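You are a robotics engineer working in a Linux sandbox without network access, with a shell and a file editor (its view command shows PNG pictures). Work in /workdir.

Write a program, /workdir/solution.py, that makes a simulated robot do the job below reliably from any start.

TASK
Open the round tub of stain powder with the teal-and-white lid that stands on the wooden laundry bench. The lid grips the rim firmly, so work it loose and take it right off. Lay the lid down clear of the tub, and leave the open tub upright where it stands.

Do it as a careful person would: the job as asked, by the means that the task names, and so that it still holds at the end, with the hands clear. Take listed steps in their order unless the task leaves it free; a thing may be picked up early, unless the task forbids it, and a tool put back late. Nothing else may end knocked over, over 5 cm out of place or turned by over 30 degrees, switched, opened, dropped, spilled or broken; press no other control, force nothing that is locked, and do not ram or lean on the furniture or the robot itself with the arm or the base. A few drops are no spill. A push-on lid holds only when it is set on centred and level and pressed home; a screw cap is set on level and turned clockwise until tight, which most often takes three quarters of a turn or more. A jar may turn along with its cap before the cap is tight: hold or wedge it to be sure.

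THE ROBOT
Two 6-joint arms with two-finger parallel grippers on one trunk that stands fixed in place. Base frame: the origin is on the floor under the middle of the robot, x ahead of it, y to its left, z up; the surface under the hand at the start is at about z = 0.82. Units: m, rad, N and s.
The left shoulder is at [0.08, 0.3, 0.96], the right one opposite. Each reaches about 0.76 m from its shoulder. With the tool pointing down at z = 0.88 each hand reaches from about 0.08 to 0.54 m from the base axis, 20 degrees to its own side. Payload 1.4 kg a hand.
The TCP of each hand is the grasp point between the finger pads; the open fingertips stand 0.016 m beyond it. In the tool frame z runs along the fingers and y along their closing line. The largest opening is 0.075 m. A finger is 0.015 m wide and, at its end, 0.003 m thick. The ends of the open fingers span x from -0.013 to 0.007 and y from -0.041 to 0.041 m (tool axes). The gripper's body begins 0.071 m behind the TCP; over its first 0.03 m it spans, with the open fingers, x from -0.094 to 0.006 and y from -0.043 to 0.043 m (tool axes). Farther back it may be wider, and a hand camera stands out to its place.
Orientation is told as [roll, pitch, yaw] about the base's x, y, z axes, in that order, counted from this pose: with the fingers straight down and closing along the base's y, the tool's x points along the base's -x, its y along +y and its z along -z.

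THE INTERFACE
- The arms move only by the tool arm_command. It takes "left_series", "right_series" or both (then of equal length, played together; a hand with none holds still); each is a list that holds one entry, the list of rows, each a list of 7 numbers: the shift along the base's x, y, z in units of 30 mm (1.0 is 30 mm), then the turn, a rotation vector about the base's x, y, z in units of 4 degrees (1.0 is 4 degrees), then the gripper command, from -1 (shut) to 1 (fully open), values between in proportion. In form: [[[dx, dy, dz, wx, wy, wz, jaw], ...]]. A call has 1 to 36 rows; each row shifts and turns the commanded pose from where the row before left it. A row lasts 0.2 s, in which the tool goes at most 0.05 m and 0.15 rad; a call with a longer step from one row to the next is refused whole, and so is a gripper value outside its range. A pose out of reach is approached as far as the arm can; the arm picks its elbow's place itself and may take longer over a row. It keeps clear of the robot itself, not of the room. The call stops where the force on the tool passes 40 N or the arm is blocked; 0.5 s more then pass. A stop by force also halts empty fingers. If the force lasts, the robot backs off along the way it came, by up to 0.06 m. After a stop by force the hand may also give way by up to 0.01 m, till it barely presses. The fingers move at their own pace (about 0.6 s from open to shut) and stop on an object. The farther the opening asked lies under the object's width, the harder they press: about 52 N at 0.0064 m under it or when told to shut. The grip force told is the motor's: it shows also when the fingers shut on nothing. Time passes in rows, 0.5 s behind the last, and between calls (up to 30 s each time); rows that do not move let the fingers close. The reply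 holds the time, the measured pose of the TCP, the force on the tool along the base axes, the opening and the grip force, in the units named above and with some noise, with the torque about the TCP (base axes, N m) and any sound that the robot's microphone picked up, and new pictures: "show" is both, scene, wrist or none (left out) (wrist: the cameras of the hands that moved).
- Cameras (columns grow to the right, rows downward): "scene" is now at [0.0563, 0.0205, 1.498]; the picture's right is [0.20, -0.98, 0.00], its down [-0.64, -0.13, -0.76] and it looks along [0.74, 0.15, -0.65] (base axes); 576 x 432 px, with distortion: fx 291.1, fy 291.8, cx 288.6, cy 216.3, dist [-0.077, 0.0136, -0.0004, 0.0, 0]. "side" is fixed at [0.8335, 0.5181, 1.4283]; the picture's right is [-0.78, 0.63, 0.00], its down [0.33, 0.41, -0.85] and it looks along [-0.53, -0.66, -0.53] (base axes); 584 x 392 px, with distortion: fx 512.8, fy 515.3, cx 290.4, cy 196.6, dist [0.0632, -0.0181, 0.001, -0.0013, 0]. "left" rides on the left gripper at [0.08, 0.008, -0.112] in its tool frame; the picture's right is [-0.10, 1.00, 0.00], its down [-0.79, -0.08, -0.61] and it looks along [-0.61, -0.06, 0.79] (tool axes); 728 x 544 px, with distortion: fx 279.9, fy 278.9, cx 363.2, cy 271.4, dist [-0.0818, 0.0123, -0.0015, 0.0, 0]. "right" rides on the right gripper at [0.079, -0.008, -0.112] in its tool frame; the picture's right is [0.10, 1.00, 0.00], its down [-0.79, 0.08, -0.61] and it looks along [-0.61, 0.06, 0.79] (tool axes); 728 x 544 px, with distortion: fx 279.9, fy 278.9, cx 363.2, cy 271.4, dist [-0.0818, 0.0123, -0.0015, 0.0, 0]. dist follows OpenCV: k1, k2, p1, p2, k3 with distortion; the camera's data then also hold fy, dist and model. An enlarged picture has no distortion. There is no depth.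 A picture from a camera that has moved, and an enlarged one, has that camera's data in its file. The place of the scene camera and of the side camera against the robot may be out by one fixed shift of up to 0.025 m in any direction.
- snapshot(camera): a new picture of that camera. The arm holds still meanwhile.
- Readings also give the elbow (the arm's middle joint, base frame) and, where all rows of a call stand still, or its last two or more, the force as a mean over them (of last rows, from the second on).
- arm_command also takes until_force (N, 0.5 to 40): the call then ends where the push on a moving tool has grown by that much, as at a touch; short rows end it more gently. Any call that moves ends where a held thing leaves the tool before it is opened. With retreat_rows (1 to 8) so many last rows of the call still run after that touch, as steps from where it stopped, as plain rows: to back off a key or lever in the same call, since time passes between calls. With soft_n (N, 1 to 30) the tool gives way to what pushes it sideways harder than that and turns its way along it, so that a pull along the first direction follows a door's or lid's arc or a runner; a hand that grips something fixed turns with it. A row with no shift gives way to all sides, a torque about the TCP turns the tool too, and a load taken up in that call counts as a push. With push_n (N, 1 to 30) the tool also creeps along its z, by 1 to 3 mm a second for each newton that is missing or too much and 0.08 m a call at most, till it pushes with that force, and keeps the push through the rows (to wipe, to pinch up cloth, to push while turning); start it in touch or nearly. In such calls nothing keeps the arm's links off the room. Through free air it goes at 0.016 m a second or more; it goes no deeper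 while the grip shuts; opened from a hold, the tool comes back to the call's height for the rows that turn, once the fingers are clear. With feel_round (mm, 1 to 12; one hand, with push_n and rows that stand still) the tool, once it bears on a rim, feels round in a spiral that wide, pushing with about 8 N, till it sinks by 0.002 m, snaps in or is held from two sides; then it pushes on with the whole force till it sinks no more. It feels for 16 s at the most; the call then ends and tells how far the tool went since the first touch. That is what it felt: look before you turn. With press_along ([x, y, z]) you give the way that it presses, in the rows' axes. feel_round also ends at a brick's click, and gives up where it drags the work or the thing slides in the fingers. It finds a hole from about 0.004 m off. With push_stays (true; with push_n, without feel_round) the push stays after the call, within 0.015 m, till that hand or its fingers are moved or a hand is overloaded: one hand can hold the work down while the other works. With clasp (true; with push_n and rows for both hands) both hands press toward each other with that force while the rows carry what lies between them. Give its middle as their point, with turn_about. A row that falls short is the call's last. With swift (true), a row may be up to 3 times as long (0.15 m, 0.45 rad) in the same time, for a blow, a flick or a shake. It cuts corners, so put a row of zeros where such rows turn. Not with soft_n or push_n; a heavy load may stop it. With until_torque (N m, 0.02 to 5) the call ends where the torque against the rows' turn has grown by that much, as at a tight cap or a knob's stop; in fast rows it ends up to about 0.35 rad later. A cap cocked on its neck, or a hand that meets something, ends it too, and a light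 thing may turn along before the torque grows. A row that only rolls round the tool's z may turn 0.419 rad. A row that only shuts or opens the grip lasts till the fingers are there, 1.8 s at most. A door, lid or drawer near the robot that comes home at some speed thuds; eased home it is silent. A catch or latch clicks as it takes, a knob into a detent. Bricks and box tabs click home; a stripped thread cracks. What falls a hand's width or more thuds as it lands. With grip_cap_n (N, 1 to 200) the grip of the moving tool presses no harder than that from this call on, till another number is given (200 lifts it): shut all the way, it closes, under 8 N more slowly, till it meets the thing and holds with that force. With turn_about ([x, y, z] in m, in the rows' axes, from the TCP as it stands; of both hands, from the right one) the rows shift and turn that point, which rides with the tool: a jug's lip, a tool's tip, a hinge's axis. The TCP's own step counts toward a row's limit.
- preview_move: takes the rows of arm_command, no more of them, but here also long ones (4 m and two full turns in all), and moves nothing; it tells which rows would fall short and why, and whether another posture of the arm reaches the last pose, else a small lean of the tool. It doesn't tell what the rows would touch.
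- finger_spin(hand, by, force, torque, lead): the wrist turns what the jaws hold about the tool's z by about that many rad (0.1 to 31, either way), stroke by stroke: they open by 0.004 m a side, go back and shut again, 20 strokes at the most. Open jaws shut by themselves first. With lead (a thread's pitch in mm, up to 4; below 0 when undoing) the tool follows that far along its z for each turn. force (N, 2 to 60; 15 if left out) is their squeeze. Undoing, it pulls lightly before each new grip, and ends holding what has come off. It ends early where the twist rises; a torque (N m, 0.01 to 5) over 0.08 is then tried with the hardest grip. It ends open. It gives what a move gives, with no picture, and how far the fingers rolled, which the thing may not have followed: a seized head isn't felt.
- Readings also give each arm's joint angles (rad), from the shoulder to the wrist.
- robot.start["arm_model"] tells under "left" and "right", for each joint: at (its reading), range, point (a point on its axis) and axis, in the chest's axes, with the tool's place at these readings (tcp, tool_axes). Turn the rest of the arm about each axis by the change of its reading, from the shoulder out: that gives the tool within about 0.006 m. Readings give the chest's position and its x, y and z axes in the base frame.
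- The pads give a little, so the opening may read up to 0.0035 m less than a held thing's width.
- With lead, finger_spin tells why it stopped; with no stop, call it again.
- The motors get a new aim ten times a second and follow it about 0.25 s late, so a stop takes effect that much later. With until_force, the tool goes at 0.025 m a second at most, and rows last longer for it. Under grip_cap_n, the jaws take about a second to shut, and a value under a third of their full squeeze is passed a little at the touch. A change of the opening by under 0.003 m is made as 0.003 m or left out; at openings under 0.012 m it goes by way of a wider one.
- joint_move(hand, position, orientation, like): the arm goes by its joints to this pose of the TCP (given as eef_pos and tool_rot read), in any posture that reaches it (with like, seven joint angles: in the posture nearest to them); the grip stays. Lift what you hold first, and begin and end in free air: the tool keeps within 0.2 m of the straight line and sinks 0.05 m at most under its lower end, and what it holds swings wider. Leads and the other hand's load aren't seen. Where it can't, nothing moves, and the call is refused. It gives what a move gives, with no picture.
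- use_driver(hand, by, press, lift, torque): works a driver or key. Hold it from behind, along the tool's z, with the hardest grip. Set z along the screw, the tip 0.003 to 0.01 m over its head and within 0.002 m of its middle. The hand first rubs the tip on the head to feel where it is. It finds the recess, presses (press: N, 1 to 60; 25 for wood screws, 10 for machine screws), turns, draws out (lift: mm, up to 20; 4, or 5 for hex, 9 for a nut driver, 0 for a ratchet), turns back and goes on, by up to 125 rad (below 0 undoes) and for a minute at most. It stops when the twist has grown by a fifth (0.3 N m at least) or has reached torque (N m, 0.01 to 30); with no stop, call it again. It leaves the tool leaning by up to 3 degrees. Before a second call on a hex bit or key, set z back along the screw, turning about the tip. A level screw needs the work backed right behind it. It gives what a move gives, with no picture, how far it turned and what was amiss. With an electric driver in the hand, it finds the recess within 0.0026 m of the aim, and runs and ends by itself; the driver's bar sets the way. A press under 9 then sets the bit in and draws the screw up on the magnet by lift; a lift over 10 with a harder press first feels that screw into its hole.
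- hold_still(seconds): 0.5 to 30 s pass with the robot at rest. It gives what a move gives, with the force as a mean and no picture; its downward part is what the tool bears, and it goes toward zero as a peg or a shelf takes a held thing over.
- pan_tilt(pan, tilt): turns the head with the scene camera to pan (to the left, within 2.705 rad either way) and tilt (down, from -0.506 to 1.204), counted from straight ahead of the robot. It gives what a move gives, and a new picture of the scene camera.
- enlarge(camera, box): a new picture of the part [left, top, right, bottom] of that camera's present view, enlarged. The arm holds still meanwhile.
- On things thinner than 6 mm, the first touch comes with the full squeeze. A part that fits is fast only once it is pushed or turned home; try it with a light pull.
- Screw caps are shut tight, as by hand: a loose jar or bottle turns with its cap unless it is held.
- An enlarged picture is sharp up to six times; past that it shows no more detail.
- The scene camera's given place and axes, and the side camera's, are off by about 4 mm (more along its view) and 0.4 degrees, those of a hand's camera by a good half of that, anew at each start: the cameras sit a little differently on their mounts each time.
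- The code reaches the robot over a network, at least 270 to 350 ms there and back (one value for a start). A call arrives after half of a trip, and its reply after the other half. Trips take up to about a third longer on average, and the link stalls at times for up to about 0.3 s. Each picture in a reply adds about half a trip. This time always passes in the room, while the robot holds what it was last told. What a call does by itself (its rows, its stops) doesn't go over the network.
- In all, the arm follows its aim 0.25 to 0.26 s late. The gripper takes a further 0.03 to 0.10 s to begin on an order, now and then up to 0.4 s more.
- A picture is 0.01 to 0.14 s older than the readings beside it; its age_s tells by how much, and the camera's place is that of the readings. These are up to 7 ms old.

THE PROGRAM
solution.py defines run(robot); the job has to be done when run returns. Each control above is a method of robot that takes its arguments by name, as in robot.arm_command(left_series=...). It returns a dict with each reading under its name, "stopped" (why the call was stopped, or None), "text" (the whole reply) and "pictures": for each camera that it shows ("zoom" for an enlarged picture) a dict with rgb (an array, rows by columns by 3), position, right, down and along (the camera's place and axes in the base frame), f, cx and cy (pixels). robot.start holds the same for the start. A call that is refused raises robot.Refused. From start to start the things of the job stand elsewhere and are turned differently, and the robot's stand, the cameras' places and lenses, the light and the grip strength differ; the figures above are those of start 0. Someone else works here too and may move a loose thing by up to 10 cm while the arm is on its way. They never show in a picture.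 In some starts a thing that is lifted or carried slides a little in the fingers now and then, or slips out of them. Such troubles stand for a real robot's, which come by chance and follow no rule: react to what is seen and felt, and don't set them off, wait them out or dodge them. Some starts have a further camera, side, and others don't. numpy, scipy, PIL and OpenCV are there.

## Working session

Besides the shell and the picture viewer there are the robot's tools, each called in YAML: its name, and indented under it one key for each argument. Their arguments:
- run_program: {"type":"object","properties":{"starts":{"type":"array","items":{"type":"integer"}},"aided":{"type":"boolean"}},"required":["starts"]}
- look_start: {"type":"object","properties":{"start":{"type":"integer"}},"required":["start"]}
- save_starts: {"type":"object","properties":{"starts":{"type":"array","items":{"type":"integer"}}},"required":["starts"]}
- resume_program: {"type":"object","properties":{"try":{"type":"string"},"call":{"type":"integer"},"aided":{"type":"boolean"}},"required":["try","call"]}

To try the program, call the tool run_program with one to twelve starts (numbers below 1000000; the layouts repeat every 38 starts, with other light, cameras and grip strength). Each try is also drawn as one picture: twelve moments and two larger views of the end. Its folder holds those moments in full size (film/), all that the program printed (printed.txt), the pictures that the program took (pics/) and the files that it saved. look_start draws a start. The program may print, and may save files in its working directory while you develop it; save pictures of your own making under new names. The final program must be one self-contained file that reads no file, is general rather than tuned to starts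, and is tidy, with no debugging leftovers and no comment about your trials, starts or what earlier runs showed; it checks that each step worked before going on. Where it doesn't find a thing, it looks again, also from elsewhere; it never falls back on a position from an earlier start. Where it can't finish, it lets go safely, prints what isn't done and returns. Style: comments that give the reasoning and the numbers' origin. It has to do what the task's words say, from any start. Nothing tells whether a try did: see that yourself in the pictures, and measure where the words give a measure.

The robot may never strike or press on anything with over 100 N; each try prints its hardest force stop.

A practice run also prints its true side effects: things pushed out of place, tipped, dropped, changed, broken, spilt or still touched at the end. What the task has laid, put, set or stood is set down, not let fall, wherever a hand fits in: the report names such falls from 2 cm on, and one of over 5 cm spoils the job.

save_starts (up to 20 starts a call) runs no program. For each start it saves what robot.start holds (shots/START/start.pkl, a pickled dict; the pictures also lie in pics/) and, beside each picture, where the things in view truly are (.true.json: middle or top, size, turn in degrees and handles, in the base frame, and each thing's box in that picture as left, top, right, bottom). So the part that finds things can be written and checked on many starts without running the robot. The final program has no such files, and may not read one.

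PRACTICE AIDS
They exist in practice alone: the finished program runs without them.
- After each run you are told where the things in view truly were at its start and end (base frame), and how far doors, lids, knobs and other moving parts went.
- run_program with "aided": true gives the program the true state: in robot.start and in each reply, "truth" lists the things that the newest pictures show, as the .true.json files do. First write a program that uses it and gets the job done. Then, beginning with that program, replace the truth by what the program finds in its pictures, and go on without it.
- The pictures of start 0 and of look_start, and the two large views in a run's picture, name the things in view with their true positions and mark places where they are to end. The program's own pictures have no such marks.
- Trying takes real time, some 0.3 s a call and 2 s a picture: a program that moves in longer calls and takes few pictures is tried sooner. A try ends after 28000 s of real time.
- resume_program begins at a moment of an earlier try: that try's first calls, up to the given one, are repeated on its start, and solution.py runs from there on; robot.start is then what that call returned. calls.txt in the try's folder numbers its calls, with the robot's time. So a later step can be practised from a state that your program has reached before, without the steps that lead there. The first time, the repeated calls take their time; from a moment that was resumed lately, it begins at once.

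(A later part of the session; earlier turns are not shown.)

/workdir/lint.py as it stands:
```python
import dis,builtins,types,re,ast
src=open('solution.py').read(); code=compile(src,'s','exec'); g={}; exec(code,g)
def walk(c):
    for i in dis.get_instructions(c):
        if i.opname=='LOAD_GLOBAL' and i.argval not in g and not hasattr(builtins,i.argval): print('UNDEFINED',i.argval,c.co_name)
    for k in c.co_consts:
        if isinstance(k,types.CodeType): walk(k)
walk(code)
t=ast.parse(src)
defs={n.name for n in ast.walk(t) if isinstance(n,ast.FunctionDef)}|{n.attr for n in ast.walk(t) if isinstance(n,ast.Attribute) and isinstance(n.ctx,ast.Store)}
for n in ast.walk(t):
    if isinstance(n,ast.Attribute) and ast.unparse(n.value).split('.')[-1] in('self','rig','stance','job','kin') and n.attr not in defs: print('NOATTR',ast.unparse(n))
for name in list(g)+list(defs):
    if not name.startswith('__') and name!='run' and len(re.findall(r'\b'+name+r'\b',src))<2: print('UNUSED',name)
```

run_program:
  starts: [1047,1048,1049,1050,1051,1052,1053,1054,1055,1056,1057,1058]

```text
start 1047: the program ran to its end; ended at 122 s after 77 calls; force stops 0; side effects: none; picture: runs/054_start1047/film.png
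truly, at the start (base frame, m): stain powder tub middle [0.56, -0.146, 0.883], turned -95.0 degrees; lid middle [0.56, -0.146, 0.944], turned -95.0 degrees; plastic hanger middle [0.752, 0.4, 0.823], turned -88.0 degrees; drying rack remote middle [0.737, -0.415, 0.827], turned -84.0 degrees; fan remote middle [0.739, -0.5, 0.827], turned -93.0 degrees; sponge middle [0.682, -0.602, 0.836]
truly, at the end (base frame, m): stain powder tub middle [0.565, -0.143, 0.883], turned -98.0 degrees; lid middle [0.578, 0.024, 0.825], turned -54.0 degrees; plastic hanger middle [0.752, 0.4, 0.823], turned -88.0 degrees; drying rack remote middle [0.737, -0.415, 0.827], turned -84.0 degrees; fan remote middle [0.739, -0.5, 0.827], turned -93.0 degrees; hand towel middle [0.856, 0.026, 0.823], its own corners [[0.642, 0.171, 0.824], [0.658, -0.13, 0.823], [1.06, -0.113, 0.824], [1.045, 0.188, 0.824]], 100% lying open; sponge middle [0.682, -0.602, 0.836]
truly, parts that move: rack up button slides from 0 (shut) to 2 (open) mm: -0 at the start, -0 to -0 on the way, -0 at the end
Done: the open tub stands upright and its lid lies clear of it.

start 1048: the program ran to its end; ended at 120 s after 77 calls; force stops 0; side effects: none; picture: runs/054_start1048/film.png
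truly, at the start (base frame, m): stain powder tub middle [0.618, 0.001, 0.883], turned -15.0 degrees; lid middle [0.618, 0.001, 0.944], turned -15.0 degrees; fan remote middle [0.709, -0.522, 0.827], turned -101.0 degrees; plastic hanger middle [0.837, 0.369, 0.823], turned -96.0 degrees; sponge middle [0.639, -0.616, 0.836]
truly, at the end (base frame, m): stain powder tub middle [0.625, 0.005, 0.883], turned -18.0 degrees; lid middle [0.61, 0.193, 0.825], turned 14.0 degrees; plastic hanger middle [0.837, 0.369, 0.823], turned -96.0 degrees; drying rack remote middle [0.717, -0.438, 0.827], turned -92.0 degrees
Done: the open tub stands upright and its lid lies clear of it.

start 1049: the program ran to its end; ended at 132 s after 83 calls; force stops 0; side effects: none; picture: runs/054_start1049/film.png
truly, at the start (base frame, m): stain powder tub middle [0.554, 0.086, 0.883], turned 168.0 degrees; lid middle [0.554, 0.086, 0.944], turned 168.0 degrees; rack light button middle [0.721, -0.384, 0.836], slid to -0.0 (shut 0.0, open 0.002); rack down button middle [0.745, -0.382, 0.836], slid to -0.0 (shut 0.0, open 0.002); plastic hanger middle [0.786, 0.427, 0.823], turned -89.0 degrees; drying rack remote middle [0.762, -0.389, 0.827], turned -85.0 degrees; rack stop button middle [0.77, -0.38, 0.836], slid to -0.0 (shut 0.0, open 0.002); fan swing button middle [0.748, -0.465, 0.836], slid to -0.0 (shut 0.0, open 0.002); rack up button middle [0.795, -0.378, 0.836], slid to -0.0 (shut 0.0, open 0.002); fan remote middle [0.764, -0.474, 0.827], turned -94.0 degrees; fan speed button middle [0.773, -0.466, 0.836], slid to -0.0 (shut 0.0, open 0.002); sponge middle [0.705, -0.575, 0.836]; fan remote power button middle [0.798, -0.468, 0.836], slid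 to -0.0 (shut 0.0, open 0.002)
truly, at the end (base frame, m): stain powder tub middle [0.563, 0.082, 0.883], turned 170.0 degrees; lid middle [0.566, -0.098, 0.825], turned 128.0 degrees; rack light button middle [0.721, -0.384, 0.836], slid to -0.0 (shut 0.0, open 0.002); plastic hanger middle [0.786, 0.427, 0.823], turned -89.0 degrees; rack down button middle [0.745, -0.382, 0.836], slid to -0.0 (shut 0.0, open 0.002); rack stop button middle [0.77, -0.38, 0.836], slid to -0.0 (shut 0.0, open 0.002); drying rack remote middle [0.762, -0.389, 0.827], turned -85.0 degrees; rack up button middle [0.795, -0.378, 0.836], slid to -0.0 (shut 0.0, open 0.002); fan remote middle [0.764, -0.474, 0.827], turned -94.0 degrees; sponge middle [0.705, -0.575, 0.836]
truly, parts that move: rack light button slides from 0 (shut) to 2 (open) mm: -0 at the start, -0 to -0 on the way, -0 at the end; rack down button slides from 0 (shut) to 2 (open) mm: -0 at the start, -0 to -0 on the way, -0 at the end; rack stop button slides from 0 (shut) to 2 (open) mm: -0 at the start, -0 to -0 on the way, -0 at the end; fan swing button slides from 0 (shut) to 2 (open) mm: -0 at the start, -0 to -0 on the way, -0 at the end; rack up button slides from 0 (shut) to 2 (open) mm: -0 at the start, -0 to -0 on the way, -0 at the end; fan speed button slides from 0 (shut) to 2 (open) mm: -0 at the start, -0 to -0 on the way, -0 at the end; fan remote power button slides from 0 (shut) to 2 (open) mm: -0 at the start, -0 to -0 on the way, -0 at the end
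Done: the open tub stands upright and its lid lies clear of it.

start 1050: the program ran to its end; ended at 126 s after 78 calls; force stops 0; side effects: none; picture: runs/054_start1050/film.png
truly, at the start (base frame, m): stain powder tub middle [0.555, 0.045, 0.883], turned 4.0 degrees; lid middle [0.555, 0.045, 0.944], turned 4.0 degrees; rack light button middle [0.733, -0.374, 0.836], slid to -0.0 (shut 0.0, open 0.002); plastic hanger middle [0.771, 0.439, 0.823], turned -87.0 degrees; rack down button middle [0.757, -0.371, 0.836], slid to -0.0 (shut 0.0, open 0.002); drying rack remote middle [0.774, -0.377, 0.827], turned -83.0 degrees; rack stop button middle [0.782, -0.368, 0.836], slid to -0.0 (shut 0.0, open 0.002); fan swing button middle [0.763, -0.453, 0.836], slid to -0.0 (shut 0.0, open 0.002); fan remote middle [0.778, -0.462, 0.827], turned -92.0 degrees; rack up button middle [0.807, -0.365, 0.836], slid to -0.0 (shut 0.0, open 0.002); sponge middle [0.724, -0.565, 0.836]; fan speed button middle [0.788, -0.454, 0.836], slid to -0.0 (shut 0.0, open 0.002)
truly, at the end (base frame, m): stain powder tub middle [0.559, 0.05, 0.883], turned 7.0 degrees; lid middle [0.555, -0.119, 0.825], turned -35.0 degrees; rack light button middle [0.733, -0.374, 0.836], slid to -0.0 (shut 0.0, open 0.002); rack down button middle [0.757, -0.371, 0.836], slid to -0.0 (shut 0.0, open 0.002); drying rack remote middle [0.774, -0.377, 0.827], turned -83.0 degrees; rack stop button middle [0.782, -0.368, 0.836], slid to -0.0 (shut 0.0, open 0.002); fan swing button middle [0.763, -0.453, 0.836], slid to -0.0 (shut 0.0, open 0.002); plastic hanger middle [0.771, 0.439, 0.823], turned -87.0 degrees; rack up button middle [0.807, -0.365, 0.836], slid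 to -0.0 (shut 0.0, open 0.002); fan remote middle [0.778, -0.462, 0.827], turned -92.0 degrees; fan speed button middle [0.788, -0.454, 0.836], slid to -0.0 (shut 0.0, open 0.002); sponge middle [0.724, -0.565, 0.836]
truly, parts that move: rack light button slides from 0 (shut) to 2 (open) mm: -0 at the start, -0 to -0 on the way, -0 at the end; rack down button slides from 0 (shut) to 2 (open) mm: -0 at the start, -0 to -0 on the way, -0 at the end; rack stop button slides from 0 (shut) to 2 (open) mm: -0 at the start, -0 to -0 on the way, -0 at the end; fan swing button slides from 0 (shut) to 2 (open) mm: -0 at the start, -0 to -0 on the way, -0 at the end; rack up button slides from 0 (shut) to 2 (open) mm: -0 at the start, -0 to -0 on the way, -0 at the end; fan speed button slides from 0 (shut) to 2 (open) mm: -0 at the start, -0 to -0 on the way, -0 at the end
Done: the open tub stands upright and its lid lies clear of it.

start 1051: the program ran to its end; ended at 129 s after 80 calls; force stops 0; side effects: none; picture: runs/054_start1051/film.png
truly, at the start (base frame, m): stain powder tub middle [0.543, 0.075, 0.883], turned 121.0 degrees; lid middle [0.543, 0.075, 0.944], turned 121.0 degrees; rack light button middle [0.737, -0.413, 0.836], slid to -0.0 (shut 0.0, open 0.002); rack down button middle [0.762, -0.413, 0.836], slid to -0.0 (shut 0.0, open 0.002); drying rack remote middle [0.779, -0.42, 0.827], turned -88.0 degrees; rack stop button middle [0.787, -0.412, 0.836], slid to -0.0 (shut 0.0, open 0.002); plastic hanger middle [0.848, 0.393, 0.823], turned -92.0 degrees; fan swing button middle [0.761, -0.495, 0.836], slid to -0.0 (shut 0.0, open 0.002); rack up button middle [0.812, -0.411, 0.836], slid to -0.0 (shut 0.0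, open 0.002); fan remote middle [0.775, -0.505, 0.827], turned -97.0 degrees; sponge middle [0.712, -0.603, 0.836]; fan speed button middle [0.785, -0.498, 0.836], slid to -0.0 (shut 0.0, open 0.002)
truly, at the end (base frame, m): stain powder tub middle [0.546, 0.073, 0.883], turned 120.0 degrees; lid middle [0.55, -0.104, 0.825], turned 76.0 degrees; rack light button middle [0.737, -0.413, 0.836], slid to -0.0 (shut 0.0, open 0.002); rack down button middle [0.762, -0.413, 0.836], slid to -0.0 (shut 0.0, open 0.002); plastic hanger middle [0.848, 0.393, 0.823], turned -92.0 degrees; drying rack remote middle [0.779, -0.42, 0.827], turned -88.0 degrees; rack stop button middle [0.787, -0.412, 0.836], slid to -0.0 (shut 0.0, open 0.002); fan swing button middle [0.761, -0.495, 0.836], slid to -0.0 (shut 0.0, open 0.002); rack up button middle [0.812, -0.411, 0.836], slid to -0.0 (shut 0.0, open 0.002); fan remote middle [0.775, -0.505, 0.827], turned -97.0 degrees; fan speed button middle [0.785, -0.498, 0.836], slid to -0.0 (shut 0.0, open 0.002)
truly, parts that move: rack light button slides from 0 (shut) to 2 (open) mm: -0 at the start, -0 to -0 on the way, -0 at the end; rack down button slides from 0 (shut) to 2 (open) mm: -0 at the start, -0 to -0 on the way, -0 at the end; rack stop button slides from 0 (shut) to 2 (open) mm: -0 at the start, -0 to -0 on the way, -0 at the end; fan swing button slides from 0 (shut) to 2 (open) mm: -0 at the start, -0 to -0 on the way, -0 at the end; rack up button slides from 0 (shut) to 2 (open) mm: -0 at the start, -0 to -0 on the way, -0 at the end; fan speed button slides from 0 (shut) to 2 (open) mm: -0 at the start, -0 to -0 on the way, -0 at the end; fan remote power button slides from 0 (shut) to 2 (open) mm: -0 at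 the start, -0 to -0 on the way, -0 at the end
Done: the open tub stands upright and its lid lies clear of it.

start 1052: the program ran to its end; ended at 127 s after 77 calls; force stops 0; side effects: none; picture: runs/054_start1052/film.png
truly, at the start (base frame, m): stain powder tub middle [0.549, -0.063, 0.883], turned -44.0 degrees; lid middle [0.549, -0.063, 0.944], turned -44.0 degrees; rack light button middle [0.699, -0.529, 0.836], slid to -0.0 (shut 0.0, open 0.002); rack down button middle [0.724, -0.531, 0.836], slid to -0.0 (shut 0.0, open 0.002); drying rack remote middle [0.74, -0.539, 0.827], turned -93.0 degrees; rack stop button middle [0.749, -0.532, 0.836], slid to -0.0 (shut 0.0, open 0.002); plastic hanger middle [0.875, 0.265, 0.823], turned -97.0 degrees; rack up button middle [0.774, -0.533, 0.836], slid to -0.0 (shut 0.0, open 0.002); fan swing button middle [0.716, -0.613, 0.836], slid to -0.0 (shut 0.0, open 0.002)
truly, at the end (base frame, m): stain powder tub middle [0.55, -0.062, 0.883], turned -45.0 degrees; lid middle [0.554, 0.101, 0.825], turned 8.0 degrees; plastic hanger middle [0.875, 0.265, 0.823], turned -97.0 degrees
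truly, parts that move: rack light button slides from 0 (shut) to 2 (open) mm: -0 at the start, -0 to -0 on the way, -0 at the end; rack down button slides from 0 (shut) to 2 (open) mm: -0 at the start, -0 to -0 on the way, -0 at the end; rack stop button slides from 0 (shut) to 2 (open) mm: -0 at the start, -0 to -0 on the way, -0 at the end; rack up button slides from 0 (shut) to 2 (open) mm: -0 at the start, -0 to -0 on the way, -0 at the end; fan swing button slides from 0 (shut) to 2 (open) mm: -0 at the start, -0 to -0 on the way, -0 at the end
Done: the open tub stands upright and its lid lies clear of it.

start 1053: the program ran to its end; ended at 124 s after 78 calls; force stops 0; side effects: none; picture: runs/054_start1053/film.png
truly, at the start (base frame, m): stain powder tub middle [0.631, 0.152, 0.883], turned 87.0 degrees; lid middle [0.631, 0.152, 0.944], turned 87.0 degrees; rack light button middle [0.73, -0.381, 0.836], slid to -0.0 (shut 0.0, open 0.002); rack down button middle [0.755, -0.38, 0.836], slid to -0.0 (shut 0.0, open 0.002); drying rack remote middle [0.771, -0.387, 0.827], turned -88.0 degrees; rack stop button middle [0.78, -0.379, 0.836], slid to -0.0 (shut 0.0, open 0.002); sponge middle [0.704, -0.57, 0.836]; fan remote middle [0.768, -0.472, 0.827], turned -97.0 degrees; plastic hanger middle [0.839, 0.426, 0.823], turned -92.0 degrees; rack up button middle [0.805, -0.378, 0.836], slid to -0.0 (shut 0.0, open 0.002); fan speed button middle [0.778, -0.465, 0.836], slid to -0.0 (shut 0.0, open 0.002); fan remote power button middle [0.802, -0.468, 0.836], slid to -0.0 (shut 0.0, open 0.002)
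truly, at the end (base frame, m): stain powder tub middle [0.638, 0.156, 0.883], turned 83.0 degrees; lid middle [0.635, 0.329, 0.825], turned 118.0 degrees; plastic hanger middle [0.839, 0.426, 0.823], turned -92.0 degrees; hand towel middle [0.918, 0.045, 0.823], its own corners [[0.714, 0.204, 0.824], [0.71, -0.097, 0.823], [1.113, -0.107, 0.824], [1.117, 0.195, 0.824]], 100% lying open
truly, parts that move: rack light button slides from 0 (shut) to 2 (open) mm: -0 at the start, -0 to -0 on the way, -0 at the end; rack down button slides from 0 (shut) to 2 (open) mm: -0 at the start, -0 to -0 on the way, -0 at the end; rack stop button slides from 0 (shut) to 2 (open) mm: -0 at the start, -0 to -0 on the way, -0 at the end; rack up button slides from 0 (shut) to 2 (open) mm: -0 at the start, -0 to -0 on the way, -0 at the end; fan speed button slides from 0 (shut) to 2 (open) mm: -0 at the start, -0 to -0 on the way, -0 at the end; fan remote power button slides from 0 (shut) to 2 (open) mm: -0 at the start, -0 to -0 on the way, -0 at the end
Done: the open tub stands upright and its lid lies clear of it.

start 1054: the program ran to its end; ended at 130 s after 82 calls; force stops 0; side effects: none; picture: runs/054_start1054/film.png
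truly, at the start (base frame, m): stain powder tub middle [0.456, -0.005, 0.883], turned 105.0 degrees; lid middle [0.456, -0.005, 0.944], turned 105.0 degrees; plastic hanger middle [0.799, 0.392, 0.823], turned -91.0 degrees; drying rack remote middle [0.755, -0.423, 0.827], turned -87.0 degrees; rack up button middle [0.788, -0.413, 0.836], slid to -0.0 (shut 0.0, open 0.002); fan remote middle [0.754, -0.508, 0.827], turned -96.0 degrees; sponge middle [0.693, -0.608, 0.836]; fan remote power button middle [0.788, -0.503, 0.836], slid to -0.0 (shut 0.0, open 0.002)
truly, at the end (base frame, m): stain powder tub middle [0.454, -0.011, 0.883], turned 106.0 degrees; lid middle [0.473, 0.155, 0.825], turned 148.0 degrees; plastic hanger middle [0.799, 0.392, 0.823], turned -91.0 degrees
truly, parts that move: rack up button slides from 0 (shut) to 2 (open) mm: -0 at the start, -0 to -0 on the way, -0 at the end; fan remote power button slides from 0 (shut) to 2 (open) mm: -0 at the start, -0 to -0 on the way, -0 at the end
Done: the open tub stands upright and its lid lies clear of it.

start 1055: the program ran to its end; ended at 130 s after 80 calls; force stops 0; side effects: none; picture: runs/054_start1055/film.png
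truly, at the start (base frame, m): stain powder tub middle [0.568, 0.121, 0.883], turned -51.0 degrees; lid middle [0.568, 0.121, 0.944], turned -51.0 degrees; rack light button middle [0.734, -0.312, 0.836], slid to -0.0 (shut 0.0, open 0.002); rack down button middle [0.759, -0.308, 0.836], slid to -0.0 (shut 0.0, open 0.002); plastic hanger middle [0.756, 0.502, 0.823], turned -86.0 degrees; fan swing button middle [0.766, -0.39, 0.836], slid to -0.0 (shut 0.0, open 0.002); drying rack remote middle [0.776, -0.314, 0.827], turned -82.0 degrees; rack stop button middle [0.784, -0.305, 0.836], slid to -0.0 (shut 0.0, open 0.002); sponge middle [0.729, -0.503, 0.836]; fan remote middle [0.782, -0.399, 0.827], turned -91.0 degrees; fan speed button middle [0.791, -0.391, 0.836], slid to -0.0 (shut 0.0, open 0.002); rack up button middle [0.808, -0.301, 0.836], slid to -0.0 (shut 0.0, open 0.002); fan remote power button middle [0.816, -0.391, 0.836], slid to -0.0 (shut 0.0, open 0.002)
truly, at the end (base frame, m): stain powder tub middle [0.566, 0.123, 0.883], turned -55.0 degrees; lid middle [0.568, -0.055, 0.825], turned -101.0 degrees; rack light button middle [0.734, -0.312, 0.836], slid to -0.0 (shut 0.0, open 0.002); rack down button middle [0.759, -0.308, 0.836], slid to -0.0 (shut 0.0, open 0.002); drying rack remote middle [0.776, -0.314, 0.827], turned -82.0 degrees; rack stop button middle [0.784, -0.305, 0.836], slid to -0.0 (shut 0.0, open 0.002); fan swing button middle [0.766, -0.39, 0.836], slid to -0.0 (shut 0.0, open 0.002); rack up button middle [0.808, -0.301, 0.836], slid to -0.0 (shut 0.0, open 0.002); plastic hanger middle [0.756, 0.502, 0.823], turned -86.0 degrees; fan remote middle [0.782, -0.399, 0.827], turned -91.0 degrees; fan speed button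 middle [0.791, -0.391, 0.836], slid to -0.0 (shut 0.0, open 0.002); sponge middle [0.729, -0.503, 0.836]; fan remote power button middle [0.816, -0.391, 0.836], slid to -0.0 (shut 0.0, open 0.002)
truly, parts that move: rack light button slides from 0 (shut) to 2 (open) mm: -0 at the start, -0 to -0 on the way, -0 at the end; rack down button slides from 0 (shut) to 2 (open) mm: -0 at the start, -0 to -0 on the way, -0 at the end; fan swing button slides from 0 (shut) to 2 (open) mm: -0 at the start, -0 to -0 on the way, -0 at the end; rack stop button slides from 0 (shut) to 2 (open) mm: -0 at the start, -0 to -0 on the way, -0 at the end; fan speed button slides from 0 (shut) to 2 (open) mm: -0 at the start, -0 to -0 on the way, -0 at the end; rack up button slides from 0 (shut) to 2 (open) mm: -0 at the start, -0 to -0 on the way, -0 at the end; fan remote power button slides from 0 (shut) to 2 (open) mm: -0 at the start, -0 to -0 on the way, -0 at the end
Done: the open tub stands upright and its lid lies clear of it.

start 1056: the program ran to its end; ended at 130 s after 83 calls; force stops 0; side effects: none; picture: runs/054_start1056/film.png
truly, at the start (base frame, m): stain powder tub middle [0.48, -0.078, 0.883], turned -87.0 degrees; lid middle [0.48, -0.078, 0.944], turned -87.0 degrees; drying rack remote middle [0.725, -0.496, 0.827], turned -92.0 degrees; plastic hanger middle [0.85, 0.31, 0.823], turned -96.0 degrees; fan swing button middle [0.702, -0.57, 0.836], slid to -0.0 (shut 0.0, open 0.002); fan remote middle [0.716, -0.58, 0.827], turned -101.0 degrees; fan speed button middle [0.726, -0.574, 0.836], slid to -0.0 (shut 0.0, open 0.002); sponge middle [0.645, -0.673, 0.836]
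truly, at the end (base frame, m): stain powder tub middle [0.483, -0.083, 0.883], turned -91.0 degrees; lid middle [0.499, 0.094, 0.825], turned -39.0 degrees; plastic hanger middle [0.85, 0.31, 0.823], turned -96.0 degrees
truly, parts that move: fan swing button slides from 0 (shut) to 2 (open) mm: -0 at the start, -0 to -0 on the way, -0 at the end; fan speed button slides from 0 (shut) to 2 (open) mm: -0 at the start, -0 to -0 on the way, -0 at the end
Done: the open tub stands upright and its lid lies clear of it.

start 1057: the program ran to its end; ended at 132 s after 81 calls; force stops 0; side effects: none; picture: runs/054_start1057/film.png
truly, at the start (base frame, m): stain powder tub middle [0.561, -0.023, 0.883], turned -97.0 degrees; lid middle [0.561, -0.023, 0.944], turned -97.0 degrees; rack light button middle [0.748, -0.381, 0.836], slid to -0.0 (shut 0.0, open 0.002); rack down button middle [0.773, -0.38, 0.836], slid to -0.0 (shut 0.0, open 0.002); drying rack remote middle [0.789, -0.388, 0.827], turned -88.0 degrees; fan swing button middle [0.772, -0.463, 0.836], slid to -0.0 (shut 0.0, open 0.002); rack stop button middle [0.798, -0.379, 0.836], slid to -0.0 (shut 0.0, open 0.002); sponge middle [0.723, -0.571, 0.836]; fan remote middle [0.787, -0.473, 0.827], turned -97.0 degrees; plastic hanger middle [0.852, 0.426, 0.823], turned -92.0 degrees; fan speed button middle [0.796, -0.466, 0.836], slid to -0.0 (shut 0.0, open 0.002); rack up button middle [0.823, -0.378, 0.836], slid to -0.0 (shut 0.0, open 0.002)
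truly, at the end (base frame, m): stain powder tub middle [0.563, -0.023, 0.883], turned -93.0 degrees; lid middle [0.565, -0.199, 0.825], turned -125.0 degrees; rack light button middle [0.748, -0.381, 0.836], slid to -0.0 (shut 0.0, open 0.002); rack down button middle [0.773, -0.38, 0.836], slid to -0.0 (shut 0.0, open 0.002); fan swing button middle [0.772, -0.463, 0.836], slid to -0.0 (shut 0.0, open 0.002); drying rack remote middle [0.789, -0.388, 0.827], turned -88.0 degrees; rack stop button middle [0.798, -0.379, 0.836], slid to -0.0 (shut 0.0, open 0.002); sponge middle [0.723, -0.571, 0.836]; fan remote middle [0.787, -0.473, 0.827], turned -97.0 degrees; fan speed button middle [0.796, -0.466, 0.836], slid to -0.0 (shut 0.0, open 0.002); rack up button middle [0.823, -0.378, 0.836], slid to -0.0 (shut 0.0, open 0.002); fan remote power button middle [0.821, -0.469, 0.836], slid to -0.0 (shut 0.0, open 0.002)
truly, parts that move: rack light button slides from 0 (shut) to 2 (open) mm: -0 at the start, -0 to -0 on the way, -0 at the end; rack down button slides from 0 (shut) to 2 (open) mm: -0 at the start, -0 to -0 on the way, -0 at the end; fan swing button slides from 0 (shut) to 2 (open) mm: -0 at the start, -0 to -0 on the way, -0 at the end; rack stop button slides from 0 (shut) to 2 (open) mm: -0 at the start, -0 to -0 on the way, -0 at the end; fan speed button slides from 0 (shut) to 2 (open) mm: -0 at the start, -0 to -0 on the way, -0 at the end; rack up button slides from 0 (shut) to 2 (open) mm: -0 at the start, -0 to -0 on the way, -0 at the end; fan remote power button slides from 0 (shut) to 2 (open) mm: -0 at the start, -0 to -0 on the way, -0 at the end
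Done: the open tub stands upright and its lid lies clear of it.

start 1058: the program ran to its end; ended at 126 s after 78 calls; force stops 0; side effects: none; picture: runs/054_start1058/film.png
truly, at the start (base frame, m): stain powder tub middle [0.495, -0.062, 0.883], turned -146.0 degrees; lid middle [0.495, -0.062, 0.944], turned -146.0 degrees; plastic hanger middle [0.755, 0.466, 0.823], turned -84.0 degrees; rack light button middle [0.755, -0.347, 0.836], slid to -0.0 (shut 0.0, open 0.002); rack down button middle [0.78, -0.343, 0.836], slid to -0.0 (shut 0.0, open 0.002); drying rack remote middle [0.797, -0.348, 0.827], turned -80.0 degrees; rack stop button middle [0.805, -0.339, 0.836], slid to -0.0 (shut 0.0, open 0.002); sponge middle [0.755, -0.538, 0.836]; fan remote middle [0.805, -0.433, 0.827], turned -89.0 degrees; rack up button middle [0.829, -0.335, 0.836], slid to -0.0 (shut 0.0, open 0.002); fan speed button middle [0.814, -0.425, 0.836], slid to -0.0 (shut 0.0, open 0.002)
truly, at the end (base frame, m): stain powder tub middle [0.495, -0.062, 0.883], turned -147.0 degrees; lid middle [0.494, 0.105, 0.825], turned -109.0 degrees; plastic hanger middle [0.755, 0.466, 0.823], turned -84.0 degrees; rack light button middle [0.755, -0.347, 0.836], slid to -0.0 (shut 0.0, open 0.002); rack down button middle [0.78, -0.343, 0.836], slid to -0.0 (shut 0.0, open 0.002)
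truly, parts that move: rack light button slides from 0 (shut) to 2 (open) mm: -0 at the start, -0 to -0 on the way, -0 at the end; rack down button slides from 0 (shut) to 2 (open) mm: -0 at the start, -0 to -0 on the way, -0 at the end; rack stop button slides from 0 (shut) to 2 (open) mm: -0 at the start, -0 to -0 on the way, -0 at the end; rack up button slides from 0 (shut) to 2 (open) mm: -0 at the start, -0 to -0 on the way, -0 at the end; fan speed button slides from 0 (shut) to 2 (open) mm: -0 at the start, -0 to -0 on the way, -0 at the end
Done: the open tub stands upright and its lid lies clear of it.
```

View /workdir/runs/054_start1053/film.png

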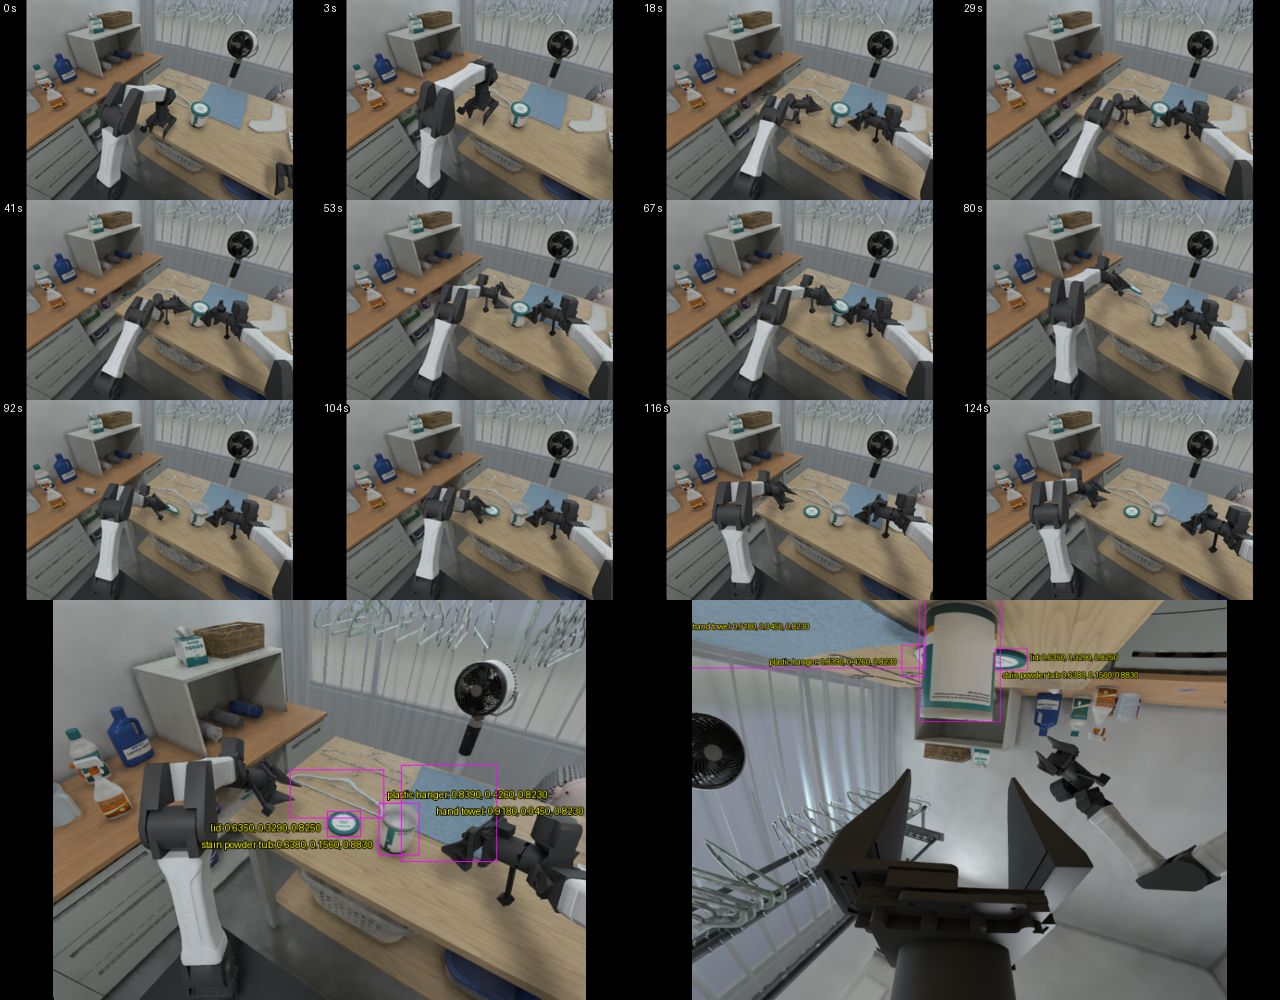

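```bash
cd /workdir && cmp solution.py runs/054_start1058/solution.py && echo "solution.py is the tried version"; python3 lint.py; grep -n -i "#D\|dbg\|truth\|trial\|earlier\|start [0-9]" solution.py; ls -d runs/*_start22 ; for d in runs/*_start22; do echo $d; tail -n 2 $d/printed.txt | cut -c1-160; wc -l < $d/solution.py; done
```

```text
solution.py is the tried version
runs/021_start22
runs/021_start22
    raise Stopped(self.reply["stopped"])
<run_path>.Stopped: stopped in row 7 (left hand): the arm was blocked (hand on something outside); the commanded pose is now the measured one
569
```

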